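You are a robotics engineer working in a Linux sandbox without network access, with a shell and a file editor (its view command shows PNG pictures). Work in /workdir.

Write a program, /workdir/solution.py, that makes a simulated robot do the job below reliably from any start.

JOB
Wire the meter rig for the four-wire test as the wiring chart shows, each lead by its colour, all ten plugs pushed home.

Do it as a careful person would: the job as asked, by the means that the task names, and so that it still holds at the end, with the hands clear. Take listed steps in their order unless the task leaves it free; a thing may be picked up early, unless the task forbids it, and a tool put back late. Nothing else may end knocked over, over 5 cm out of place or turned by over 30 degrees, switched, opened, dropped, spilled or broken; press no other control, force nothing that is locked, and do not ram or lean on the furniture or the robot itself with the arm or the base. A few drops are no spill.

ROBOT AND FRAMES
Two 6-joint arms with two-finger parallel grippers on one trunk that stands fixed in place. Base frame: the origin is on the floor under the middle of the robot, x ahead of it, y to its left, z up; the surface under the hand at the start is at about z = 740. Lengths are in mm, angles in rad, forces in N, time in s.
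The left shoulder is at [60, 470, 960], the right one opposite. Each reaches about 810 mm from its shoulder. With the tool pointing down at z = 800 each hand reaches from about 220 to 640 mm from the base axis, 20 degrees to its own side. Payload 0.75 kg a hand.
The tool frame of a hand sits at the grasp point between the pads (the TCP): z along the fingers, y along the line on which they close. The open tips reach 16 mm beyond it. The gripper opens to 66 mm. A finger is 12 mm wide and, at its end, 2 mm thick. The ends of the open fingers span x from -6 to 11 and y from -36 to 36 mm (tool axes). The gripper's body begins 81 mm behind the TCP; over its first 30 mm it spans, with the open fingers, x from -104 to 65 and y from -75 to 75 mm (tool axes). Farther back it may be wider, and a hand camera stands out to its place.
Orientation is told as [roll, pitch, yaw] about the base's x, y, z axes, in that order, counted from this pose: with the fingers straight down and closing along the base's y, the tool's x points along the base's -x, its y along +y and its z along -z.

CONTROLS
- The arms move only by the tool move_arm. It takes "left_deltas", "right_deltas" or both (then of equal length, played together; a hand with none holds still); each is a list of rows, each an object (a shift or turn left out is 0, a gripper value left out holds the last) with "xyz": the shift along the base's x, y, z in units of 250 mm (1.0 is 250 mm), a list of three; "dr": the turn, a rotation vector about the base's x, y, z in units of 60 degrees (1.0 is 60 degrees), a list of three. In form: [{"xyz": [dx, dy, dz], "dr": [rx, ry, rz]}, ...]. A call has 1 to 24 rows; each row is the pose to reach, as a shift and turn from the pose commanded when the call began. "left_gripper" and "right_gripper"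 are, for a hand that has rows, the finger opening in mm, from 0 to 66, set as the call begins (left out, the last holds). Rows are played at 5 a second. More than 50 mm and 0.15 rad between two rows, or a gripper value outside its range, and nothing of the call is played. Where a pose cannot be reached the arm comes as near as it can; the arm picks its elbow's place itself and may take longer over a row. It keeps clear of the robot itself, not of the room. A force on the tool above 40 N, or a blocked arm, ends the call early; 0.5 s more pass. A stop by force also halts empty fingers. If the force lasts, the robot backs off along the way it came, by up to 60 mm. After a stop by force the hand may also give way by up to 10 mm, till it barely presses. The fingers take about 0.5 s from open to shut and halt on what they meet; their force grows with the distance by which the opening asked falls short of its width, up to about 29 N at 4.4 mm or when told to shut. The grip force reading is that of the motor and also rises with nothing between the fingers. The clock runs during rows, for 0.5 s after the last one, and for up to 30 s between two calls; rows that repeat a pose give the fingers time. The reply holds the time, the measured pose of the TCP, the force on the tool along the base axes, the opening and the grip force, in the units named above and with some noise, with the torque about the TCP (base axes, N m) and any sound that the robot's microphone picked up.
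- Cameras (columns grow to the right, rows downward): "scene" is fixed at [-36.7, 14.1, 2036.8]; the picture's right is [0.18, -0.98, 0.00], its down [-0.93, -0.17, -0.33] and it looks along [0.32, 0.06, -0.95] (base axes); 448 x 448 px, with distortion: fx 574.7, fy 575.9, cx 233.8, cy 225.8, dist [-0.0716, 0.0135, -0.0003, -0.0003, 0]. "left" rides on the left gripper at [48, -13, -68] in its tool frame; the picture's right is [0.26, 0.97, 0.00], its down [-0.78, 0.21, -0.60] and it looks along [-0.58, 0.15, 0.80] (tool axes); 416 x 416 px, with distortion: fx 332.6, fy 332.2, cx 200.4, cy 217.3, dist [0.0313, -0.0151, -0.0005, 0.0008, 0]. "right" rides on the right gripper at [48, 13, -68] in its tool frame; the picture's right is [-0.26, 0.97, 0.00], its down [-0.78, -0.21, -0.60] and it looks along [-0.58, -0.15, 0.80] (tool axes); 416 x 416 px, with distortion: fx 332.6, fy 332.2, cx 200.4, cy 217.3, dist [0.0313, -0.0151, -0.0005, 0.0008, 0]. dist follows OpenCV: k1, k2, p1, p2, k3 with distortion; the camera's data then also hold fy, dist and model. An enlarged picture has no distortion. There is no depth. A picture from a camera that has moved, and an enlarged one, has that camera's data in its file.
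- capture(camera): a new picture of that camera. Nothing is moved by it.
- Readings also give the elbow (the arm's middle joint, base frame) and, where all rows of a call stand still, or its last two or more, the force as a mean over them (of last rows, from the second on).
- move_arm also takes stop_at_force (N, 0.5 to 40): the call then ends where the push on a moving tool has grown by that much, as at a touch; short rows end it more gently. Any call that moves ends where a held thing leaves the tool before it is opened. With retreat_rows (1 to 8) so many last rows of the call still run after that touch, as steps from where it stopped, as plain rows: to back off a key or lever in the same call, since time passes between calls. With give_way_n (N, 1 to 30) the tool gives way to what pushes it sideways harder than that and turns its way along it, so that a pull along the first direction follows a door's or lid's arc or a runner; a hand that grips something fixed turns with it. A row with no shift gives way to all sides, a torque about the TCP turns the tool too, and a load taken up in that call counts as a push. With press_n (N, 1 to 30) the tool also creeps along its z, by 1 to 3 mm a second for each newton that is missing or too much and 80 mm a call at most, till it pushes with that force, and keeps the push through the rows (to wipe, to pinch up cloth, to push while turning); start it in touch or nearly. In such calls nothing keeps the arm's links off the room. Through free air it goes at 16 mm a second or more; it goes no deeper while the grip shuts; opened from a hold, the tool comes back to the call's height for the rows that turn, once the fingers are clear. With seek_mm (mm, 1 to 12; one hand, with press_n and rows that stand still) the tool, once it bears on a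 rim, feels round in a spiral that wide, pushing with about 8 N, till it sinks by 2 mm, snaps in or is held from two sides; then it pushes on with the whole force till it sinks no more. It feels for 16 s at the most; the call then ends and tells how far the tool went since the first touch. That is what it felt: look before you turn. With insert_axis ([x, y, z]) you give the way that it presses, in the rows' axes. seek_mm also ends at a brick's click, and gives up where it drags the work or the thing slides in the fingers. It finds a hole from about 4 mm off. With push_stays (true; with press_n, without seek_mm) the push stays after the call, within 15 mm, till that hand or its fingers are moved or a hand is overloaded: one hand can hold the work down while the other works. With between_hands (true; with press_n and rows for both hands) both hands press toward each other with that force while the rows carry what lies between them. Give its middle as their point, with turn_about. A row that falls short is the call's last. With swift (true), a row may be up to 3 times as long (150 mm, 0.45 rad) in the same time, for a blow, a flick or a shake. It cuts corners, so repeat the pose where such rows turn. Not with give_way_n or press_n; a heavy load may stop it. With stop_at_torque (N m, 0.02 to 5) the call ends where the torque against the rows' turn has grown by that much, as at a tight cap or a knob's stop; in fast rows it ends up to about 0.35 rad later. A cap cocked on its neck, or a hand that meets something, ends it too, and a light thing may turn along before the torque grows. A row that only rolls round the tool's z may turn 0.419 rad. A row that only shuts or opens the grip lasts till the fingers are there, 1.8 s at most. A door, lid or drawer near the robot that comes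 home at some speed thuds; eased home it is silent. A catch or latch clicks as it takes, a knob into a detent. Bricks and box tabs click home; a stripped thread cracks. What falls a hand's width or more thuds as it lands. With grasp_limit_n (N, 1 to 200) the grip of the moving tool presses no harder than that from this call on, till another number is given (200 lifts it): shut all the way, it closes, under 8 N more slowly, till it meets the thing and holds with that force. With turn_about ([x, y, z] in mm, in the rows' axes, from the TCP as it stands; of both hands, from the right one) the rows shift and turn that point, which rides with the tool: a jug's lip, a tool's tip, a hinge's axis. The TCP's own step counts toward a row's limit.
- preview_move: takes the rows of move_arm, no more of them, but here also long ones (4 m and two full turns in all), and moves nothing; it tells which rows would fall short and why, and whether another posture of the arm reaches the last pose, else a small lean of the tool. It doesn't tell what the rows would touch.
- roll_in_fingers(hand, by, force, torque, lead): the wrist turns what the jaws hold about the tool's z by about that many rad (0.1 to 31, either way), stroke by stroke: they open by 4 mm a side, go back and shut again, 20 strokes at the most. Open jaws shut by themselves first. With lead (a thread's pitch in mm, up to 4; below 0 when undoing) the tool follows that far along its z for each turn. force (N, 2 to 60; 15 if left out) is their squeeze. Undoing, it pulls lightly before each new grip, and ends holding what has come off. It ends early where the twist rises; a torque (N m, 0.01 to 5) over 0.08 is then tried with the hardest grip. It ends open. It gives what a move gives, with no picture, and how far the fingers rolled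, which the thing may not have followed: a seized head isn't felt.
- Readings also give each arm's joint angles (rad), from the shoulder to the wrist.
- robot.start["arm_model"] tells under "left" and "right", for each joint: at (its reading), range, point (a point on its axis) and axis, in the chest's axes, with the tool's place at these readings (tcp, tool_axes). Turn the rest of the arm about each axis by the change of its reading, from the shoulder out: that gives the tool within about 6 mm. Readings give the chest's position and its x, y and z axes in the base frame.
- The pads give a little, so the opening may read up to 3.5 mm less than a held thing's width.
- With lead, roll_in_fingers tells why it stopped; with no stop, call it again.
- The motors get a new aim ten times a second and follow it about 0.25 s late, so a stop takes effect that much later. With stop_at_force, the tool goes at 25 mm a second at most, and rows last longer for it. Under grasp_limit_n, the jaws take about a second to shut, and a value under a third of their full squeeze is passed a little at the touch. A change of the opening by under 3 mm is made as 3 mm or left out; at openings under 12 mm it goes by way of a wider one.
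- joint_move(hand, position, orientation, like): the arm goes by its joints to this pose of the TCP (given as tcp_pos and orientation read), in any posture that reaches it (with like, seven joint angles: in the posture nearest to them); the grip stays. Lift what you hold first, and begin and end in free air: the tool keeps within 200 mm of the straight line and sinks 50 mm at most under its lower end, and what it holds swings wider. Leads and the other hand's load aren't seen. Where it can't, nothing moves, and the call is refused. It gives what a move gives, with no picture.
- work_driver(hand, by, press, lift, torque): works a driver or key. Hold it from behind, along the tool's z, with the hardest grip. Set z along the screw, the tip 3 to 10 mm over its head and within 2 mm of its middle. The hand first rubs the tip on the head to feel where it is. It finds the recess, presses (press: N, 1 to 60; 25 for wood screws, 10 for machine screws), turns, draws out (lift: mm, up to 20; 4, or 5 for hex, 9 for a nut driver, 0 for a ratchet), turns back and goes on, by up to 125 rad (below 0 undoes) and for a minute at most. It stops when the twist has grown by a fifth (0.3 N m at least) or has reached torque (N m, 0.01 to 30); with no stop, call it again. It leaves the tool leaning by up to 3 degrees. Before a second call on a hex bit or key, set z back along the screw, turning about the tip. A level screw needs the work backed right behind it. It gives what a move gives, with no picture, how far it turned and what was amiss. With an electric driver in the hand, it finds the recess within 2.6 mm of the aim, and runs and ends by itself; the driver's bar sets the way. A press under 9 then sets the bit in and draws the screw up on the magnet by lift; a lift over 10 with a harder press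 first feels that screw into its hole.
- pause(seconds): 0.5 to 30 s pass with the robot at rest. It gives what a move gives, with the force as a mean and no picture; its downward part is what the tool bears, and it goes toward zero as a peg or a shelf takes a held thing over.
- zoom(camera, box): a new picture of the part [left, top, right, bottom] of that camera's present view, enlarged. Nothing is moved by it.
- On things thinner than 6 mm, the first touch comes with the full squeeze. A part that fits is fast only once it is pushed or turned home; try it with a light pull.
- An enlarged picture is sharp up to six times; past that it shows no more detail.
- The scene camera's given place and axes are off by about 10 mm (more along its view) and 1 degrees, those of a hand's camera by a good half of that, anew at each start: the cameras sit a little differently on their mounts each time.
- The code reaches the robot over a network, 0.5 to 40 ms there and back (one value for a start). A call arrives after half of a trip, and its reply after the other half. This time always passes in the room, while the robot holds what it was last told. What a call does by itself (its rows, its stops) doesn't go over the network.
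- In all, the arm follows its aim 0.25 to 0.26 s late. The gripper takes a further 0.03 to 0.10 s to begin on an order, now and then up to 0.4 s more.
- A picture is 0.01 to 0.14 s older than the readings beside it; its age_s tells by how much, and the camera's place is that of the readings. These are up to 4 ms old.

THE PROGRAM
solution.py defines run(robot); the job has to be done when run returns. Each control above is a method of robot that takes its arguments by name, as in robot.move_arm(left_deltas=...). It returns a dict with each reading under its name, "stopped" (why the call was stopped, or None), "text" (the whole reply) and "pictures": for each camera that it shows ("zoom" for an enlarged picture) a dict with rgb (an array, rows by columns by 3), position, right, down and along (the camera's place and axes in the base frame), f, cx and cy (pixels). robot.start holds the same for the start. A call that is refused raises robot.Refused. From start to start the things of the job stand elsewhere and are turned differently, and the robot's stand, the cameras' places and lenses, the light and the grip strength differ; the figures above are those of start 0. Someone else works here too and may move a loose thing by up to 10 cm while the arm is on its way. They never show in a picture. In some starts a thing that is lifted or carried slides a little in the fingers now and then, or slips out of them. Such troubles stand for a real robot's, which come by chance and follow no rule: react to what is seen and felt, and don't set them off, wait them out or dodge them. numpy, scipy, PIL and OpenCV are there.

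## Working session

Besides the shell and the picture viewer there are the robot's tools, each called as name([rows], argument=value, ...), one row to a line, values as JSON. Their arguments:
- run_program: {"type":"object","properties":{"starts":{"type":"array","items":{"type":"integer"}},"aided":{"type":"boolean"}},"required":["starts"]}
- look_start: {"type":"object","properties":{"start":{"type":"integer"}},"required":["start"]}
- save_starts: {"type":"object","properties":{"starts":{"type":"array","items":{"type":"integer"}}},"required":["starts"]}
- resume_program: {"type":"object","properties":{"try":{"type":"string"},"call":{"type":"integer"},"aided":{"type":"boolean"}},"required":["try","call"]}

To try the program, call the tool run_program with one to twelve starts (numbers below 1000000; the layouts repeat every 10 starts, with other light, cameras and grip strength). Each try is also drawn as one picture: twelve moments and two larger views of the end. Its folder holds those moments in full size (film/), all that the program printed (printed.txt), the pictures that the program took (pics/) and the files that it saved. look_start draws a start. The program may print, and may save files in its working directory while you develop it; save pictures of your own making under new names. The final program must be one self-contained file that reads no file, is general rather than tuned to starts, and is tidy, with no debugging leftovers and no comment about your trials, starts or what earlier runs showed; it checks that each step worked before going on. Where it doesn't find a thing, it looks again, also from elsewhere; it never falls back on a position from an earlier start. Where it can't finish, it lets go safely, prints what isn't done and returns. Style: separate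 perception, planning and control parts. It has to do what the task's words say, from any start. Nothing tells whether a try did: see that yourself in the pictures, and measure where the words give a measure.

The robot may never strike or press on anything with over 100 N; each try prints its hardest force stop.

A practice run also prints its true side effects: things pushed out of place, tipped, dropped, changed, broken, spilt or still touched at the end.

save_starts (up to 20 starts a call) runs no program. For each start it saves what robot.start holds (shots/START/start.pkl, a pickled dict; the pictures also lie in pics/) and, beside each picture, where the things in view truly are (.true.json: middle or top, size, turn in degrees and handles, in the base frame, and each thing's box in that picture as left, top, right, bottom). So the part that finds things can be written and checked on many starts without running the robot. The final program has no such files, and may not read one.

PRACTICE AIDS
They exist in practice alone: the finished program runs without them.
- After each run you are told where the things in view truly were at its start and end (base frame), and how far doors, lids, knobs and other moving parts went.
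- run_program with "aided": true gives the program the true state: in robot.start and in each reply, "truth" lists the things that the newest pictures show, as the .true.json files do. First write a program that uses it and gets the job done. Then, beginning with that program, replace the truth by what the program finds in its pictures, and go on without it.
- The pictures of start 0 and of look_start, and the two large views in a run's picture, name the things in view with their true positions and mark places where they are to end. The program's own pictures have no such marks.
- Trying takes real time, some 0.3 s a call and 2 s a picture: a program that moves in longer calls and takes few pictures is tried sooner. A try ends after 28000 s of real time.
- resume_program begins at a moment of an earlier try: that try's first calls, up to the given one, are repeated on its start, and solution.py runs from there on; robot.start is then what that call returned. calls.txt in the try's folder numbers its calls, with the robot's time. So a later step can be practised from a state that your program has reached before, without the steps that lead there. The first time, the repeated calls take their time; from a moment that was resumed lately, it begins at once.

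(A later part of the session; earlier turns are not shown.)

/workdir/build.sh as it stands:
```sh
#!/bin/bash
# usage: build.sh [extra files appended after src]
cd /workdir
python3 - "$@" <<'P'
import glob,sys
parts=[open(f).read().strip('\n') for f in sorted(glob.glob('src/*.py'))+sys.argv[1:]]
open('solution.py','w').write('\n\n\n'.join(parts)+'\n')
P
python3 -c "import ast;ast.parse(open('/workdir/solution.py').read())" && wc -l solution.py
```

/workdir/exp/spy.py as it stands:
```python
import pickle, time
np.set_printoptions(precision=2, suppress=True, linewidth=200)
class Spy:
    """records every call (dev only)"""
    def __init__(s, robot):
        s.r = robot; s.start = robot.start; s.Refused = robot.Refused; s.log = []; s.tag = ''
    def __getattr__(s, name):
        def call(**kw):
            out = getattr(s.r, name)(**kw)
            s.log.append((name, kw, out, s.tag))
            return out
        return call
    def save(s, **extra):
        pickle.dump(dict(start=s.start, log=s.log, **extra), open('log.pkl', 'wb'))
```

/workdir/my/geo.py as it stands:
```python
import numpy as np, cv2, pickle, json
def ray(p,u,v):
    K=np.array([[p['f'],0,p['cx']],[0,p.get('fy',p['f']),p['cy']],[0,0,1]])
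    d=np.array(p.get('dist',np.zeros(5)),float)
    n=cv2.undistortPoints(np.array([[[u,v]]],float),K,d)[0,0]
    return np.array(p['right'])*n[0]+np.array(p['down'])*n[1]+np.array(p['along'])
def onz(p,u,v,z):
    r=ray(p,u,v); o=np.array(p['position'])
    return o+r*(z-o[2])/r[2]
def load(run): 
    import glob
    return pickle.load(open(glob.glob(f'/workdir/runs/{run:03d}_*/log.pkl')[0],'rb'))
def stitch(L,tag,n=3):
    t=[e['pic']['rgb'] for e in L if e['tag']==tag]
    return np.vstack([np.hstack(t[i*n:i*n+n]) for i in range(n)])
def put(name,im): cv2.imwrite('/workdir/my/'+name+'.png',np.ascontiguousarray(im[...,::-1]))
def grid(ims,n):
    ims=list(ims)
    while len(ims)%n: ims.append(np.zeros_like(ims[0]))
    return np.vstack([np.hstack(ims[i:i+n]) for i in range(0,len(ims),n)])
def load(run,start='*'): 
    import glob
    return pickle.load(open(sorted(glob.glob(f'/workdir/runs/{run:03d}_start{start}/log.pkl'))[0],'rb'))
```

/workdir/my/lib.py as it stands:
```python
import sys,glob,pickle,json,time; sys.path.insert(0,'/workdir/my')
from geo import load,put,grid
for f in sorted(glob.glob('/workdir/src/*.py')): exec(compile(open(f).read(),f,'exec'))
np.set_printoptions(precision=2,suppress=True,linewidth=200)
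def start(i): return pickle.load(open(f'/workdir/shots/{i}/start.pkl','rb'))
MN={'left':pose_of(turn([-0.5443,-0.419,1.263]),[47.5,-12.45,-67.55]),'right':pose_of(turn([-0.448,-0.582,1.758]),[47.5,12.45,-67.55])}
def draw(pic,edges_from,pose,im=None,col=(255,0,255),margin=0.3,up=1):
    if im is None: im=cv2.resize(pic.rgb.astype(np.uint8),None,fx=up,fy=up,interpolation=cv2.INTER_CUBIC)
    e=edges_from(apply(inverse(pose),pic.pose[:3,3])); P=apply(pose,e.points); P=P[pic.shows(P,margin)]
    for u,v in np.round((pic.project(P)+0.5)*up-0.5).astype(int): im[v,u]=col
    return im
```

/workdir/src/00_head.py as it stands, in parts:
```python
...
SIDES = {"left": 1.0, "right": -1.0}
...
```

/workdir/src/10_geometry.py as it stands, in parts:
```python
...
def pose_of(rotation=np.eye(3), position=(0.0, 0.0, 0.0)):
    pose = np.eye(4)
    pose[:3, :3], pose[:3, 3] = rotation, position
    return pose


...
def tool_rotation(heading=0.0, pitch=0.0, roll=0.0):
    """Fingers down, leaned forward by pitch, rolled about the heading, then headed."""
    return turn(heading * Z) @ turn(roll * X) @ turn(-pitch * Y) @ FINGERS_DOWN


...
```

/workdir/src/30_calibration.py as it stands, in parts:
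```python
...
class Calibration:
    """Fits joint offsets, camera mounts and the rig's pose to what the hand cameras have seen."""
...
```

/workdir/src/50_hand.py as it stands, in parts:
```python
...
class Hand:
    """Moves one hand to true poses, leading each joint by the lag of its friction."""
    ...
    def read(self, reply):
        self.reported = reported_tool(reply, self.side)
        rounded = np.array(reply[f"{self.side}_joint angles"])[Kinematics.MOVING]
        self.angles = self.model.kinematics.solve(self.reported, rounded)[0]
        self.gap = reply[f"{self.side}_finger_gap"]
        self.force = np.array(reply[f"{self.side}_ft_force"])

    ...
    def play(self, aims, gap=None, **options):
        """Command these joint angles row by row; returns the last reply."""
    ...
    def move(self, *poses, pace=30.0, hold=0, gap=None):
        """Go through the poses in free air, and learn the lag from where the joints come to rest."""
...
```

```bash
cd /workdir && cat > my/t_s.py <<'E'
exec(open('my/lib.py').read())
np.set_printoptions(precision=1,suppress=True,linewidth=220,formatter={'float':lambda x:f'{x:5.1f}'})
D=load(8,0); prev=None
for s in D['S'][:32]:
    if s['it']==0: print()
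    print(s['it'],'err',(s['want']-s['q'])*1e3,'moved',None if s['it']==0 else (s['q']-prev['q'])*1e3,'slack',(s['aim']-s['q'])*1e3,'lag',s['lag']*1e3)
    prev=s
E
python3 my/t_s.py; head -30 runs/008_start0/printed.txt; head -30 runs/008_start6/printed.txt
```

```text
0 err [  1.3   3.5 -15.1   1.8  -0.4  -0.4] moved None slack [ -1.7   8.7   6.4   1.6  -0.1   1.2] lag [  1.9   8.2   8.7  -1.3   0.1   1.3]
1 err [  1.9  -1.8   4.0   0.7   3.3   3.8] moved [ -0.6   5.2 -19.1   1.1  -3.7  -4.1] slack [  2.7   7.5  -7.1  -1.0   3.3   3.7] lag [  2.4   7.8   7.7  -1.1   0.1   1.3]
2 err [  0.3  -1.2  -2.2   1.4   4.1   2.7] moved [  1.6  -0.5   6.1  -0.6  -0.7   1.0] slack [  2.5  -8.3   6.8  -0.6   1.7   2.4] lag [  2.5   8.1   7.1  -0.8   1.1   2.0]
3 err [  1.0  -0.3   1.1   4.0   3.8  -6.4] moved [ -0.7  -1.0  -3.2  -2.6   0.2   9.1] slack [  1.0  -8.2  -6.7   0.8   2.6  -0.6] lag [  2.5   8.2   6.9   0.2   2.0   0.4]

0 err [ -1.2   2.2  -2.9   5.3   8.8  -8.7] moved None slack [ -2.0   7.2  -5.2  10.2  -2.1 -12.9] lag [  1.8   6.8   4.8   9.5   3.5  11.6]
1 err [ -1.2  -0.6  -2.3   5.2   7.0  -5.6] moved [ -0.0   2.8  -0.6   0.1   1.8  -3.1] slack [ -2.3   6.6  -5.7  11.5   6.3 -13.9] lag [  2.1   6.7   5.4  10.7   5.2  13.0]
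2 err [ -0.3  -0.8   0.7  -0.4  -7.9   0.2] moved [ -0.9   0.2  -3.0   5.6  14.9  -5.8] slack [ -2.2  -7.0  -5.1  10.6   2.1 -12.9] lag [  2.2   6.9   5.2  10.6   3.3  13.0]
3 err [ -0.4  -1.6  -2.3  15.6  11.4  -4.8] moved [  0.1   0.8   3.0 -16.1 -19.3   5.0] slack [ -0.4  -7.6   4.3  -4.4   1.3  -4.8] lag [  2.2   7.3   4.6   6.7   0.4  13.0]

0 err [  0.3   9.8  -5.1   0.2  -3.8  -9.6] moved None slack [ -1.2  14.7  -6.8  -8.2  -2.4   5.4] lag [  1.3  13.2   6.1   8.2   1.9   6.8]
1 err [  0.0   2.0  -0.5  -8.3  -3.2   5.2] moved [  0.3   7.8  -4.5   8.5  -0.6 -14.8] slack [  0.0  14.0  -6.3  -8.3  -3.2  -4.7] lag [  1.3  13.7   6.2   8.2   2.7   5.5]
2 err [ -0.3  -4.2   5.9  -8.0  -3.4   4.6] moved [  0.3   6.3  -6.4  -0.3   0.2   0.5] slack [ -0.3  12.0  -3.9 -11.4  -4.0   7.4] lag [  1.3  12.7   4.7  10.2   3.5   6.7]
3 err [ -0.4  -4.0   3.8  -2.1   3.2  -1.1] moved [  0.1  -0.3   2.0  -5.9  -6.6   5.8] slack [ -0.4 -14.3   6.3 -11.0  -2.2   6.2] lag [  1.3  13.7   5.7  10.7   2.7   6.4]

0 err [ -0.6   9.4  -6.7  -0.0  -0.9   2.5] moved None slack [ -1.1  15.9  -9.8 -13.0  -2.6   2.0] lag [  1.0  14.5   8.8  13.0   2.5   1.7]
1 err [ -0.6  -0.8  -0.7   2.6   0.7  -9.0] moved [  0.0  10.1  -6.0  -2.6  -1.7  11.5] slack [ -1.2  14.1  -9.1   2.6  -2.2  -1.9] lag [  1.1  14.3   9.0  13.0   2.3  -0.6]
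2 err [  0.4   0.0  -0.1 -15.0   2.4  -2.5] moved [ -1.1  -0.8  -0.6  17.6  -1.7  -6.5] slack [ -1.0 -14.3  -9.1   7.0   3.3  -0.4] lag [  1.0  14.3   9.1   9.3   2.9   0.0]
3 err [  0.9   0.3   0.3   2.8  -2.4   5.5] moved [ -0.4  -0.3  -0.5 -17.8   4.9  -8.0] slack [  1.4   0.3   0.3  -8.2   1.9   2.2] lag [  1.3  14.3   9.1   8.6   2.3  -1.3]

0 err [  1.0   1.9  -1.9   9.1   1.9   0.6] moved None slack [ -0.4  13.8  -9.2  -5.2  -1.3   0.4] lag [  0.5  13.5   8.9   6.6   1.6   0.3]
1 err [  0.7   1.4  -0.9  -2.9   1.6   1.0] moved [  0.3   0.6  -1.0  11.9   0.3  -0.3] slack [  0.8  14.0  -9.3   5.5   2.3   0.7] lag [  0.7  13.8   9.1   5.9   2.0   0.5]
2 err [  1.7  -1.7   2.2  -3.5  -1.6   2.3] moved [ -1.1   3.1  -3.1   0.6   3.3  -1.3] slack [  1.4  13.1  -8.2  -7.3   1.4   1.5] lag [  1.1  13.4   8.6   6.8   1.6   1.1]
3 err [  0.6  -1.7  -3.9   4.1  -0.2   3.1] moved [  1.1  -0.0   6.2  -7.6  -1.4  -0.9] slack [  1.4 -14.0   7.0  -5.1  -1.7   2.4] lag [  1.3  13.8   7.6   5.7   1.7   1.9]

0 err [ -1.9   2.9   1.5  -9.4  -8.9   7.7] moved None slack [ -2.4  14.4  -6.2  -8.4  -7.1   3.9] lag [  2.1  14.0   6.4   6.9   5.8   2.7]
1 err [ -0.6   0.9  -3.4  -0.1   8.5  -3.1] moved [ -1.3   2.0   4.9  -9.2 -17.3  10.8] slack [ -2.3  14.4   5.0  -7.0  -2.4   1.5] lag [  2.2  14.2   5.5   7.0   3.7   2.0]
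2 err [  1.4   1.5  -5.0   0.5   7.1   0.7] moved [ -2.0  -0.6   1.6  -0.6   1.3  -3.8] slack [ -1.7  14.8  -7.5   0.5   6.6  -1.7] lag [  1.9  14.6   6.8   7.0   5.5   1.8]
3 err [ -3.3   0.3  -1.0   1.0  -4.4 -11.4] moved [  4.7   1.2  -4.0  -0.5  11.6  12.1] slack [  0.6  14.7  -7.2   7.4   3.7  -2.8] lag [  1.1  14.7   7.0   7.2   4.4  -1.1]

0 err [ -1.2  -1.8   1.0   9.4  -3.7   2.3] moved None slack [ -1.4  12.5  -5.1  -6.7  -7.7   2.3] lag [  1.2  12.7   5.2   8.1   7.2  -5.3]
1 err [ -0.1  -2.0   1.7   1.4   2.9  -4.9] moved [ -1.1   0.1  -0.7   8.0  -6.6   7.2] slack [ -1.3 -13.5   5.9   8.7  -6.0  -7.2] lag [  1.3  13.2   5.6   8.5   6.4  -6.5]
2 err [  1.0  -1.7   1.2  -6.3  -3.6  -2.1] moved [ -1.1  -0.2   0.5   7.7   6.6  -2.8] slack [  1.0 -13.9   6.1   6.0   5.0   5.7] lag [  1.3  13.7   5.9   6.9   5.5  -6.0]
3 err [  1.4  -0.9  -0.1  -1.7  -2.3  -3.1] moved [ -0.4  -0.8   1.4  -4.6  -1.4   1.1] slack [  1.8 -14.0   5.9  -7.5  -6.4   4.7] lag [  1.6  13.9   5.9   7.3   6.1  -5.2]

0 err [  2.3   2.9  -3.4   5.9   2.1  15.9] moved None slack [ -0.8  16.7  -5.8  -3.6  -3.7   1.5] lag [  1.1  16.2   5.3   4.5   4.0  -0.8]
1 err [  2.5   2.1  -2.7 -11.2   2.5   9.5] moved [ -0.3   0.9  -0.6  17.1  -0.4   6.5] slack [  2.1  17.0  -6.4   0.0   5.1   3.0] lag [  1.8  16.7   6.0   1.7   4.7   1.5]
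2 err [ -2.5  -0.2  -1.6   8.0   2.2 -10.4] moved [  5.0   2.2  -1.1 -19.2   0.2  19.8] slack [  0.8  16.7  -6.6   1.5   5.6  -2.6] lag [  1.1  16.7   6.4  -0.3   5.2  -1.1]
3 err [ -2.0   0.0   1.1   4.1  -0.9  -6.5] moved [ -0.5  -0.2  -2.7   3.9   3.2  -3.8] slack [ -1.9   0.0  -5.9   1.4   4.9  -1.6] lag [  1.6  16.7   6.1   0.7   5.0   0.6]
left fingers 244 0.991869918699187 [-5.36 -1.03 10.07]
rig 973 0.9898270600203459 [509.43  34.96 781.04]
left el 1.72 833 0.99 pred [0.17 3.11 0.46] res 0.8 servo [ 0.5  -0.83  2.75] f [-7.6  7.9  1.9] 0.03
left el 1.9 712 0.97 pred [-0.03  1.01  0.94] res 1.0 servo [ 1.19 -2.92  0.2 ] f [ 0.8 -1.1  4.2] 0.04
left el 1.15 788 1.0 pred [-0.27 -0.95 -0.65] res 2.2 servo [-2.59 -1.66  0.59] f [-13.7  11.7  -0.3] 0.05
left el 1.67 922 0.95 pred [-0.9   0.53 -0.59] res 4.9 servo [ 0.14 -2.48  2.33] f [  8.8 -12.3  -4.8] 0.06
left el 1.5 661 0.99 pred [ 0.25  0.65 -0.59] res 3.8 servo [ 0.71 -0.45 -1.22] f [-8.3  9.2  3.3] 0.07
left el 1.32 811 0.99 pred [ 0.23  0.55 -0.29] res 4.3 servo [ 1.76  1.37 -0.01] f [-6.3 12.   4.3] 0.08
left el 1.26 894 0.89 pred [-0.18 -0.56 -0.29] res 3.7 servo [-1.59 -3.2   3.55] f [-2.9  7.6 -2. ] 0.05
left el 1.79 751 0.99 pred [-0.21  0.39 -0.18] res 3.5 servo [4.74 1.29 1.08] f [ 4.  -3.  -3.5] 0.05
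left el 1.8 461 1.0 pred [-0.25 -0.32  0.67] res 3.3 servo [ 0.25  1.9  -3.69] f [ 8.6 -8.  -7.3] 0.06
lag [ 1.14  6.07  6.89  1.25  2.21 -0.43]
right fingers 282 0.9757785467128027 [ 2.15  2.8  -2.57]
rig 969 0.9969135802469136 [525.73  41.84 777.67]
right el 1.57 591 0.99 pred [-1.06  2.64  0.97] res 1.9 servo [-7.01 -3.79  1.29] f [-9.5 -9.1  1. ] 0.13
right el 1.8 578 0.99 pred [-1.21 -0.51 -0.72] res 2.3 servo [6.72 3.35 6.65] f [4.4 4.1 1.6] 0.13
right el 0.96 698 1.0 pred [0.72 0.27 0.68] res 3.2 servo [-4.91  0.06  0.1 ] f [-14.8 -15.5  -2.1] 0.14
right el 1.53 770 0.99 pred [-0.12  0.12 -0.24] res 2.2 servo [0.49 2.3  5.33] f [ 9.7 15.  -5.1] 0.08
right el 1.34 554 1.0 pred [ 0.45 -0.28 -0.02] res 1.6 servo [ 1.18 -1.65 -1.72] f [ -9.5 -13.    2.9] 0.09
right el 1.14 894 1.0 pred [ 0.06 -0.15  0.16] res 1.2 servo [0.76 0.43 2.79] f [ -9.3 -13.3   4.4] 0.07
right el 1.06 840 0.97 pred [-0.14  0.54  0.28] res 2.9 servo [-0.18  0.62  0.75] f [ -5.6 -15.4   0. ] 0.1
right el 1.68 755 0.99 pred [-0.39  0.29 -0.14] res 1.7 servo [ 1.27 -0.2   2.41] f [ 7.5  5.5 -1.1] 0.1
right el 1.69 247 0.69 pred [ 0.69  0.03 -1.47] res 25.7 servo [ 2.02 -1.48 -2.21] f [ 9.2  7.9 -6.1] 0.1
lag [1.52 5.41 5.09 3.77 3.7  4.74]
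[ 2.54  1.61  1.99  5.33  4.08  2.3   4.8   4.48  3.39  3.78  0.96  3.07  2.84  4.53  2.11  1.64  1.89  2.83  1.78 25.69]
rig [510.86  56.57 776.49   0.19  -0.23   0.58]
[-0.82 -0.48  0.17  1.17  2.24  2.76] [-5.59 -0.46 10.23]
[ 0.18  0.05 -0.24  0.84  0.1  -4.48] [ 2.49  2.26 -2.32]
left [ 2.4 -4.5  2.8] [-1.7  0.8 -0.5] [ 0.1 -0.2  1.1] [-1.3  0.4 -0.5]
left [ 0.1  1.  -1.4] [0.3 0.6 0.3] [ 0.7 -0.9  1.2] [-0.8  0.5  0.3]
left fingers 161 0.49538461538461537 [  3.28  -7.08 -23.92]
rig 783 0.9974522292993631 [457.37  50.79 777.32]
left el 1.82 626 1.0 pred [-0.59 -0.45 -0.33] res 2.0 servo [ 2.33 -1.17 -3.04] f [-5.9  6.1  2.8] 0.03
left el 2.03 604 1.0 pred [-4.68  3.2  -0.25] res 1.5 servo [0.44 0.12 0.94] f [ 0.2 -0.4  5. ] 0.04
left el 1.32 733 1.0 pred [ 2.53 -1.8  -0.83] res 6.3 servo [-1.33  1.88 -1.81] f [-9.1 10.2 -0.9] 0.05
left el 1.74 688 0.99 pred [-6.65  1.65 -1.02] res 7.4 servo [ 0.34 -7.63 -0.59] f [  6.5 -10.7  -3.7] 0.06
left el 1.64 611 1.0 pred [-0.11  1.48 -0.58] res 4.4 servo [ 1.18 -2.62 -2.65] f [-6.8  8.6  3.1] 0.08
left el 1.46 754 1.0 pred [0.71 2.19 0.59] res 8.1 servo [3.08 0.38 5.89] f [-6.3 10.3  3.6] 0.09
left el 1.35 901 0.97 pred [ 0.5  -1.87  0.58] res 5.8 servo [-0.21  0.34  2.77] f [-2.8 13.6  1.2] 0.1
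left el 1.93 811 1.0 pred [-0.27 -0.8   0.7 ] res 5.4 servo [ 2.77 -0.44  1.04] f [ 1.4 -0.5 -0.7] 0.1
left el 1.94 427 1.0 pred [ 0.11 -0.47  0.04] res 1.6 servo [ 0.11  0.11 -0.47] f [ 0.8  0.  -1. ] 0.11
lag [ 0.76  9.37  5.32  7.26 -2.1   7.45]
right fingers 209 0.6470588235294118 [  4.01   7.9  -16.56]
rig 806 0.9962917181705809 [470.38  45.43 776.73]
right el 1.7 570 0.99 pred [-1.61  0.47  0.17] res 3.5 servo [ 0.28 -0.89  4.43] f [0.4 1.  4.4] 0.13
right el 1.93 561 0.99 pred [-4.94 -0.63  1.06] res 4.2 servo [ 3.34  1.49 -0.54] f [1.7 1.7 4.6] 0.14
right el 1.21 690 1.0 pred [ 1.26  0.27 -0.05] res 5.4 servo [-1.12 -0.99  0.36] f [ -7.9 -10.1  -1. ] 0.14
right el 1.66 726 1.0 pred [-0.7  -0.18  0.11] res 3.0 servo [-1.77  2.84  4.09] f [ 8.  13.8 -4.2] 0.08
right el 1.51 545 1.0 pred [ 0.77 -1.82 -0.33] res 4.6 servo [ 2.08  0.46 -2.02] f [ -7.3 -10.1   3.7] 0.17
right el 1.31 847 1.0 pred [ 0.03 -2.05  0.64] res 7.5 servo [ 0.62 -1.26  2.41] f [ -6.  -10.9   4.9] 0.07
right el 1.17 796 0.98 pred [ 0.34 -0.1   0.97] res 2.4 servo [-1.52  0.22 -1.66] f [-2.7 -9.7  1.6] 0.1
right el 1.85 737 0.99 pred [-0.47 -0.53 -0.28] res 3.6 servo [-0.64 -0.83  0.32] f [10.2  9.8 -6.4] 0.1
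right el 1.86 340 0.99 pred [-0.68  0.46  0.43] res 3.6 servo [ 1.8   0.95 -2.41] f [ 9.6  8.2 -7. ] 0.1
lag [1.48 9.13 5.88 6.39 3.93 5.33]
[2.24 1.26 2.95 8.11 5.27 1.66 3.35 5.67 4.73 3.13 1.09 3.69 3.8  7.03 2.81 3.81 7.81 2.68 3.53 3.58]
rig [463.6   49.72 776.99   0.01  -0.02   0.01]
[-0.32 -0.63  0.57  1.34 -0.97  1.6 ] [  5.    -4.43 -15.04]
[ 0.64  0.33 -0.29 -2.35  0.81 -3.79] [  6.43   5.58 -15.09]
left [-0.6  1.2 -1.9] [-0.3  0.3 -0.9] [-0.8 -0.2 -0.5] [ 0.6 -0.3  1.2]
left [-0.2 -1.3  0.6] [-0.3 -0.7  0.1] [-0.3 -0.3 -0.1] [ 1.5  1.6 -0.5]
```

```bash
cd /workdir && cat > exp/e7.py <<'E'
def run(robot):
    robot = Spy(robot)
    cal = Calibration(robot.start)
    hands = {s: Hand(robot, s, cal.arms[s]) for s in SIDES}
    S = []
    try:
        hands['right'].move(pose_of(tool_rotation(0, 0.1), (330, -330, 980)))
        h = hands['left']
        h.move(pose_of(tool_rotation(0, 0.4, -0.3), (440, 100, 850)), hold=3)
        a0 = h.aim.copy()
        for j in range(6):
            st = [1, 3, 2, 2, 2, 2][j] * 1e-3
            seq = [-30e-3, 0] + list(np.arange(1, 7) * st) + list(6 * st - np.arange(1, 19) * st) + list(-12 * st + np.arange(1, 13) * st)
            for v in seq:
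                a = a0.copy(); a[j] += v
                r = h.play([a]); S.append((j, v, h.angles - a0, r['clock'], np.r_[r['left_ft_force'], r['left_ft_torque']], r['left_joint angles']))
        for sgn in (1, -1):
            h.play([a0 - sgn * 0.05]); r = h.play([a0])
            for k in range(12):
                S.append((9, 0, h.angles - a0, r['clock'], np.r_[r['left_ft_force'], r['left_ft_torque']], r['left_joint angles']))
                r = robot.pause(seconds=0.5 if k < 6 else 3); h.read(r)
    finally:
        robot.save(S=S)
E
./build.sh exp/spy.py exp/e7.py
```

```text
810 solution.py
```

run_program(starts=[0], aided=true)

```text
start 0: the program crashed; ended at 178 s after 231 calls; force stops 0; side effects: none; picture: runs/009_start0/film.png
truly, at the start (base frame, mm): black patch lead middle [307.0, 218.0, 744.0]; black plug middle [428.0, 198.0, 746.0], turned -111.0 degrees; black plug middle [406.0, 139.0, 746.0], turned -116.0 degrees; red patch lead middle [290.0, -97.0, 743.0]; red plug middle [404.0, -46.0, 746.0], turned -79.0 degrees; red plug middle [415.0, -107.0, 746.0], turned -84.0 degrees; yellow patch lead middle [353.0, -165.0, 742.0]; yellow plug middle [478.0, -171.0, 746.0], turned -108.0 degrees; yellow plug middle [459.0, -232.0, 746.0], turned -108.0 degrees; green patch lead middle [310.0, 281.0, 742.0]; green plug middle [416.0, 347.0, 746.0], turned -72.0 degrees; green plug middle [435.0, 286.0, 746.0], turned -77.0 degrees; blue patch lead middle [309.0, 12.0, 742.0]; blue plug middle [409.0, 88.0, 746.0], turned -67.0 degrees; blue plug middle [433.0, 29.0, 746.0], turned -67.0 degrees
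truly, at the end (base frame, mm): black patch lead middle [307.0, 218.0, 744.0]; black plug middle [428.0, 198.0, 746.0], turned -111.0 degrees; black plug middle [406.0, 139.0, 746.0], turned -116.0 degrees; red patch lead middle [290.0, -97.0, 743.0]; red plug middle [404.0, -46.0, 746.0], turned -79.0 degrees; red plug middle [415.0, -107.0, 746.0], turned -84.0 degrees; yellow patch lead middle [353.0, -165.0, 742.0]; yellow plug middle [478.0, -171.0, 746.0], turned -108.0 degrees; yellow plug middle [459.0, -232.0, 746.0], turned -108.0 degrees; green patch lead middle [310.0, 281.0, 742.0]; green plug middle [416.0, 347.0, 746.0], turned -72.0 degrees; green plug middle [435.0, 286.0, 746.0], turned -77.0 degrees; blue patch lead middle [309.0, 12.0, 742.0]; blue plug middle [409.0, 88.0, 746.0], turned -67.0 degrees; blue plug middle [433.0, 29.0, 746.0], turned -67.0 degrees; steel bridge middle [355.0, -485.0, 745.0], turned -86.0 degrees
Traceback (most recent call last):
  File "solution.py", line 805, in run
    h.play([a0 - sgn * 0.05]); r = h.play([a0])
    ~~~~~~^^^^^^^^^^^^^^^^^^^
  File "solution.py", line 729, in play
    reply = self.robot.move_arm(**options)
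  File "solution.py", line 780, in call
    out = getattr(s.r, name)(**kw)
Refused: row 1 steps farther than a row can; nothing moved
```

```bash
cd /workdir && cat > my/t_s2.py <<'E'
exec(open('my/lib.py').read())
np.set_printoptions(precision=1,suppress=True,linewidth=220,formatter={'float':lambda x:f'{x:5.1f}'})
D=load(9,0)
for j in range(6):
    S=[s for s in D['S'] if s[0]==j]
    print('joint',j); print(' cmd',np.array([s[1] for s in S])*1e3); print(' got',np.array([s[2][j] for s in S])*1e3)
    print(' others sd',np.diff([s[2] for s in S],axis=0).std(0)*1e3)
for s in D['S']:
    if s[0]==9: print(round(s[3],1),s[2]*1e3,s[4][:3],(s[4][3:]*10),s[5])
E
python3 my/t_s2.py
```

```text
joint 0
 cmd [-30.0   0.0   1.0   2.0   3.0   4.0   5.0   6.0   5.0   4.0   3.0   2.0   1.0   0.0  -1.0  -2.0  -3.0  -4.0  -5.0  -6.0  -7.0  -8.0  -9.0 -10.0 -11.0 -12.0 -11.0 -10.0  -9.0  -8.0  -7.0  -6.0  -5.0  -4.0  -3.0  -2.0
  -1.0   0.0]
 got [-28.6   1.4   2.0   1.3   1.7   2.5   3.8   4.8   4.8   4.3   4.3   4.3   4.3   1.5   1.2  -0.3  -1.6  -2.9  -2.9  -4.9  -5.0  -8.8  -8.8  -8.9 -10.6 -10.6 -10.4 -10.4 -10.6 -10.5  -7.4  -7.4  -4.7  -5.0  -5.0  -2.4
  -2.4  -2.4]
 others sd [  5.1   0.3   0.7   2.8   1.7   3.3]
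joint 1
 cmd [-30.0   0.0   3.0   6.0   9.0  12.0  15.0  18.0  15.0  12.0   9.0   6.0   3.0   0.0  -3.0  -6.0  -9.0 -12.0 -15.0 -18.0 -21.0 -24.0 -27.0 -30.0 -33.0 -36.0 -33.0 -30.0 -27.0 -24.0 -21.0 -18.0 -15.0 -12.0  -9.0  -6.0
  -3.0   0.0]
 got [-11.7 -12.5 -10.5  -7.6  -6.4  -5.1   0.8   2.1   2.0   2.8   3.0   3.0   3.0   3.0   2.7   2.7   2.0   1.8   1.5  -1.7  -3.4  -6.6 -11.0 -12.9 -18.4 -20.8 -21.2 -21.6 -22.0 -21.9 -22.5 -22.5 -22.5 -22.1 -22.2 -21.9
 -17.5 -12.3]
 others sd [  0.5   2.2   0.9   4.5   3.3   4.7]
joint 2
 cmd [-30.0   0.0   2.0   4.0   6.0   8.0  10.0  12.0  10.0   8.0   6.0   4.0   2.0   0.0  -2.0  -4.0  -6.0  -8.0 -10.0 -12.0 -14.0 -16.0 -18.0 -20.0 -22.0 -24.0 -22.0 -20.0 -18.0 -16.0 -14.0 -12.0 -10.0  -8.0  -6.0  -4.0
  -2.0   0.0]
 got [-14.3   2.2   9.2  10.9   9.6  12.4  13.2  16.2  16.9  15.8  16.8  16.0  16.0  15.5  15.0  11.8   7.1   2.7   3.5   0.9  -2.4  -3.1  -3.3  -7.9 -12.2 -13.7 -12.9 -12.8 -11.4 -11.9  -9.6  -5.3  -5.5  -4.7  -2.4  -2.6
  -1.1   6.0]
 others sd [  0.4   0.4   3.8   4.7   3.3   4.5]
joint 3
 cmd [-30.0   0.0   2.0   4.0   6.0   8.0  10.0  12.0  10.0   8.0   6.0   4.0   2.0   0.0  -2.0  -4.0  -6.0  -8.0 -10.0 -12.0 -14.0 -16.0 -18.0 -20.0 -22.0 -24.0 -22.0 -20.0 -18.0 -16.0 -14.0 -12.0 -10.0  -8.0  -6.0  -4.0
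  -2.0   0.0]
 got [-18.7  -3.8   0.5   0.4   0.1   0.0   0.0  -4.1  -4.7  -3.5   5.6   5.2   5.1  -7.7 -10.0  -8.6  -8.7  -9.0 -17.9 -20.3 -20.4 -14.5 -14.5 -24.2 -26.6 -26.7 -26.7 -26.7 -26.7 -21.2 -21.2 -21.2 -21.2 -19.2 -19.4 -19.6
  -4.4  -4.6]
 others sd [  0.4   0.3   0.8   5.2   1.6   4.6]
joint 4
 cmd [-30.0   0.0   2.0   4.0   6.0   8.0  10.0  12.0  10.0   8.0   6.0   4.0   2.0   0.0  -2.0  -4.0  -6.0  -8.0 -10.0 -12.0 -14.0 -16.0 -18.0 -20.0 -22.0 -24.0 -22.0 -20.0 -18.0 -16.0 -14.0 -12.0 -10.0  -8.0  -6.0  -4.0
  -2.0   0.0]
 got [-28.7 -10.4  -6.3  -7.2   0.3  -1.3  -1.3   6.8   5.6   8.5   7.9   3.4   1.8   1.8   1.8   0.4  -2.1  -8.1  -7.6  -7.5  -5.9 -11.8 -11.6 -11.0 -28.3 -26.8 -27.2 -27.2 -27.5 -21.6 -18.9 -18.9 -19.4 -14.3 -14.3 -14.4
 -12.3  -7.2]
 others sd [  0.6   0.4   0.8   3.7   5.1   4.4]
joint 5
 cmd [-30.0   0.0   2.0   4.0   6.0   8.0  10.0  12.0  10.0   8.0   6.0   4.0   2.0   0.0  -2.0  -4.0  -6.0  -8.0 -10.0 -12.0 -14.0 -16.0 -18.0 -20.0 -22.0 -24.0 -22.0 -20.0 -18.0 -16.0 -14.0 -12.0 -10.0  -8.0  -6.0  -4.0
  -2.0   0.0]
 got [-24.9  -2.4   1.3   1.3   1.3   6.2   6.1   5.8   5.4   5.3   5.0  17.8  17.9  17.6   9.7   9.7   9.7   4.8   4.9   4.9  -0.8   5.4   0.7   0.4   1.4 -21.3 -21.5 -28.1 -28.6  -4.1  -1.4  -1.8  -7.1  -7.1  -7.5  -1.2
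   2.6   2.6]
 others sd [  0.4   0.3   0.6   4.4   1.9   7.6]
```

```bash
cd /workdir && cat > exp/e8.py <<'E'
def run(robot):
    robot = Spy(robot)
    cal = Calibration(robot.start)
    hands = {s: Hand(robot, s, cal.arms[s]) for s in SIDES}
    try:
        hands['right'].move(pose_of(tool_rotation(0, 0.1), (330, -330, 980)))
        h = hands['left']
        h.move(pose_of(tool_rotation(0, 0.4, -0.3), (440, 100, 850)), hold=3)
        print(h.angles)
        def test(name, rows, n=10):
            P = []
            for k in range(n):
                r = robot.move_arm(left_deltas=rows); h.read(r); P.append(np.r_[r['left_tcp_pos'], np.array(r['left_orientation']) * 1e3, h.angles * 1e3])
            P = np.array(P); d = np.diff(P[2:], axis=0)
            print(name, 'mean', d.mean(0)[:6], 'sd', d.std(0))
        Z0 = {'xyz': [0, 0, 0]}
        test('zero', [Z0])
        test('zero3', [Z0] * 3)
        t = {'xyz': [0.5 / 250, 0, 0]}
        test('shift', [t]); test('shift3', [t] * 3)
        t = {'xyz': [2 / 250, 0, 0]}
        test('bigshift', [t])
        t = {'dr': [0, 0, 1e-5]}
        test('tinyturn', [t]); test('tinyturn3', [t] * 3)
        t = {'dr': [0, 0, 2e-3], 'xyz': [-2 / 250, 0, 0]}
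        test('turn', [t]); test('turn3', [t] * 3)
        t = {'xyz': [0, 0, 2 / 250]}
        test('up', [t]); test('up3', [t] * 3)
        for k in range(6):
            r = robot.joint_move(hand='left', position=[440, 100 + k * .5, 850], orientation=[-0.3, -0.4, 0.0]); print(r['clock'], r['left_tcp_pos'], r['left_orientation'], r['left_ft_force'])
        for k in range(10):
            r = robot.pause(seconds=3); print(r['clock'], r['left_tcp_pos'], r['left_orientation'], r['left_ft_force'])
        print(r['text'])
    finally:
        robot.save()
E
./build.sh exp/spy.py exp/e8.py
```

```text
822 solution.py
```

run_program(starts=[0], aided=true)

```text
start 0: the program ran to its end; ended at 148 s after 128 calls; force stops 0; side effects: none; picture: runs/010_start0/film.png
truly, at the start (base frame, mm): black patch lead middle [307.0, 218.0, 744.0]; black plug middle [428.0, 198.0, 746.0], turned -111.0 degrees; black plug middle [406.0, 139.0, 746.0], turned -116.0 degrees; red patch lead middle [290.0, -97.0, 743.0]; red plug middle [404.0, -46.0, 746.0], turned -79.0 degrees; red plug middle [415.0, -107.0, 746.0], turned -84.0 degrees; yellow patch lead middle [353.0, -165.0, 742.0]; yellow plug middle [478.0, -171.0, 746.0], turned -108.0 degrees; yellow plug middle [459.0, -232.0, 746.0], turned -108.0 degrees; green patch lead middle [310.0, 281.0, 742.0]; green plug middle [416.0, 347.0, 746.0], turned -72.0 degrees; green plug middle [435.0, 286.0, 746.0], turned -77.0 degrees; blue patch lead middle [309.0, 12.0, 742.0]; blue plug middle [409.0, 88.0, 746.0], turned -67.0 degrees; blue plug middle [433.0, 29.0, 746.0], turned -67.0 degrees
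truly, at the end (base frame, mm): black patch lead middle [307.0, 218.0, 744.0]; black plug middle [428.0, 198.0, 746.0], turned -111.0 degrees; black plug middle [406.0, 139.0, 746.0], turned -116.0 degrees; red patch lead middle [290.0, -97.0, 743.0]; red plug middle [404.0, -46.0, 746.0], turned -79.0 degrees; red plug middle [415.0, -107.0, 746.0], turned -84.0 degrees; yellow patch lead middle [353.0, -165.0, 742.0]; yellow plug middle [478.0, -171.0, 746.0], turned -108.0 degrees; yellow plug middle [459.0, -232.0, 746.0], turned -108.0 degrees; green patch lead middle [310.0, 281.0, 742.0]; green plug middle [416.0, 347.0, 746.0], turned -72.0 degrees; green plug middle [435.0, 286.0, 746.0], turned -77.0 degrees; blue patch lead middle [309.0, 12.0, 742.0]; blue plug middle [409.0, 88.0, 746.0], turned -67.0 degrees; blue plug middle [433.0, 29.0, 746.0], turned -67.0 degrees; steel bridge middle [355.0, -485.0, 745.0], turned -86.0 degrees
89 1.07]
tinyturn3 mean [ 0.04  0.   -0.06  0.29  0.    0.  ] sd [0.05 0.   0.05 0.7  0.   0.   0.19 0.24 0.61 0.89 1.   0.9 ]
turn mean [-2.17  0.26 -0.99  1.    0.86  2.57] sd [ 0.5   0.39  0.99  2.45  2.03  6.5   1.27  1.73  1.09  6.54  2.14 11.7 ]
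turn3 mean [-1.93 -0.1   0.2  -0.14 -0.43  2.29] sd [0.16 0.72 0.38 0.99 2.19 2.66 0.96 1.28 2.55 4.57 2.29 4.41]
up mean [-0.2   0.13  1.56  1.    0.43 -0.71] sd [0.35 0.41 0.79 1.77 1.05 1.16 0.43 2.12 1.86 1.38 1.04 2.08]
up3 mean [ 0.03 -0.04  1.86  0.29  0.14  0.  ] sd [0.29 0.26 0.91 1.28 0.35 1.07 0.33 1.75 1.86 1.55 1.82 1.8 ]
108.7 [438.0, 103.1, 844.6] [-0.283, -0.387, -0.002] [-2.9, 2.8, 3.5]
109.4 [438.0, 102.8, 844.3] [-0.283, -0.387, -0.002] [-0.5, -0.1, 3.9]
110.2 [438.0, 102.9, 844.2] [-0.283, -0.385, -0.002] [-0.4, 0.3, 3.7]
110.9 [438.0, 102.7, 844.2] [-0.284, -0.387, -0.004] [2.5, -3.6, 2.8]
111.7 [437.4, 103.4, 843.3] [-0.283, -0.386, -0.003] [2.6, -4.0, 2.4]
112.4 [437.4, 103.5, 843.1] [-0.283, -0.386, -0.003] [2.1, -4.5, 2.6]
115.9 [437.0, 103.9, 842.4] [-0.283, -0.386, -0.003] [3.0, -3.0, 2.0]
119.5 [436.8, 104.2, 841.9] [-0.281, -0.384, -0.004] [1.1, -2.4, 2.1]
123.0 [436.7, 104.3, 841.7] [-0.281, -0.384, -0.004] [0.5, -1.7, 2.3]
126.5 [436.6, 104.5, 841.5] [-0.281, -0.384, -0.004] [-0.3, -0.7, 0.7]
130.1 [436.6, 104.6, 841.3] [-0.281, -0.382, -0.005] [-1.2, -0.7, 1.9]
133.6 [436.9, 104.7, 841.2] [-0.281, -0.382, -0.005] [-0.5, -0.1, 1.5]
137.2 [436.9, 104.8, 841.1] [-0.281, -0.382, -0.003] [0.1, -0.5, 1.1]
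140.7 [436.9, 104.8, 841.0] [-0.281, -0.382, -0.003] [-0.5, 0.2, 0.7]
144.2 [436.9, 104.9, 840.9] [-0.281, -0.382, -0.003] [0.1, 0.8, -0.2]
147.8 [436.9, 105.0, 840.8] [-0.281, -0.382, -0.003] [-1.3, -0.4, 0.7]
clock: 147.8
left_tcp_pos: [436.9, 105.0, 840.8]
left_orientation: [-0.281, -0.382, -0.003]
left_ft_force: [-1.3, -0.4, 0.7]
left_mean force: [-0.49, -0.07, 0.36]
left_ft_torque: [0.06, -0.03, 0.0]
left_finger_gap: 65.9
left_finger_force: 0.0
left_joint angles: [0.792, 0.489, 0.0, 1.717, -0.129, 0.473, 0.834]
left_elbow: [195.8, 331.9, 1197.0]
right_tcp_pos: [327.4, -332.1, 985.7]
right_orientation: [0.014, -0.105, 0.004]
right_ft_force: [-0.3, 0.4, 0.5]
right_mean force: [0.12, -0.02, -0.07]
right_ft_torque: [0.0, -0.02, -0.03]
right_finger_gap: 65.9
right_finger_force: 0.0
right_joint angles: [0.503, -0.22, 0.0, 2.066, -0.042, 1.197, 0.511]
right_elbow: [53.1, -473.9, 1266.1]
chest position: [-0.1, 0.1, 960.1]
chest axes: [[1.0, 0.0, 0.0], [0.0, 1.0, 0.0], [0.0, 0.0, 1.0]]
```

```bash
cd /workdir && head -20 runs/010_start0/printed.txt
```

```text
[ 0.81  0.49  1.71 -0.22  0.47  1.05]
zero mean [ 0.01 -0.06 -0.03  0.    0.    0.  ] sd [0.03 0.05 0.05 0.   0.   0.   0.08 0.14 0.24 0.1  0.17 0.15]
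zero3 mean [ 0.   -0.04 -0.07  0.29  0.    0.  ] sd [0.   0.05 0.05 0.7  0.   0.   0.2  0.16 0.47 0.79 0.99 0.83]
shift mean [ 0.4   0.09  0.09 -0.57  0.    0.29] sd [0.39 0.2  0.17 0.9  0.   0.7  1.08 0.62 0.94 2.1  1.1  2.87]
shift3 mean [ 0.49 -0.04 -0.07  0.29  0.    0.  ] sd [0.45 0.28 0.32 0.7  0.   0.   1.12 1.16 1.09 1.7  0.99 2.49]
bigshift mean [ 2.09 -0.06 -0.11  0.29  0.29 -0.29] sd [0.22 0.35 0.3  0.7  0.7  0.7  0.44 0.99 1.53 1.64 1.03 1.52]
tinyturn mean [ 0.04  0.   -0.01 -0.29  0.    0.  ] sd [0.05 0.09 0.03 0.7  0.   0.   0.27 0.29 0.61 0.99 0.89 1.07]
tinyturn3 mean [ 0.04  0.   -0.06  0.29  0.    0.  ] sd [0.05 0.   0.05 0.7  0.   0.   0.19 0.24 0.61 0.89 1.   0.9 ]
turn mean [-2.17  0.26 -0.99  1.    0.86  2.57] sd [ 0.5   0.39  0.99  2.45  2.03  6.5   1.27  1.73  1.09  6.54  2.14 11.7 ]
turn3 mean [-1.93 -0.1   0.2  -0.14 -0.43  2.29] sd [0.16 0.72 0.38 0.99 2.19 2.66 0.96 1.28 2.55 4.57 2.29 4.41]
up mean [-0.2   0.13  1.56  1.    0.43 -0.71] sd [0.35 0.41 0.79 1.77 1.05 1.16 0.43 2.12 1.86 1.38 1.04 2.08]
up3 mean [ 0.03 -0.04  1.86  0.29  0.14  0.  ] sd [0.29 0.26 0.91 1.28 0.35 1.07 0.33 1.75 1.86 1.55 1.82 1.8 ]
108.7 [438.0, 103.1, 844.6] [-0.283, -0.387, -0.002] [-2.9, 2.8, 3.5]
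109.4 [438.0, 102.8, 844.3] [-0.283, -0.387, -0.002] [-0.5, -0.1, 3.9]
110.2 [438.0, 102.9, 844.2] [-0.283, -0.385, -0.002] [-0.4, 0.3, 3.7]
110.9 [438.0, 102.7, 844.2] [-0.284, -0.387, -0.004] [2.5, -3.6, 2.8]
111.7 [437.4, 103.4, 843.3] [-0.283, -0.386, -0.003] [2.6, -4.0, 2.4]
112.4 [437.4, 103.5, 843.1] [-0.283, -0.386, -0.003] [2.1, -4.5, 2.6]
115.9 [437.0, 103.9, 842.4] [-0.283, -0.386, -0.003] [3.0, -3.0, 2.0]
119.5 [436.8, 104.2, 841.9] [-0.281, -0.384, -0.004] [1.1, -2.4, 2.1]
```

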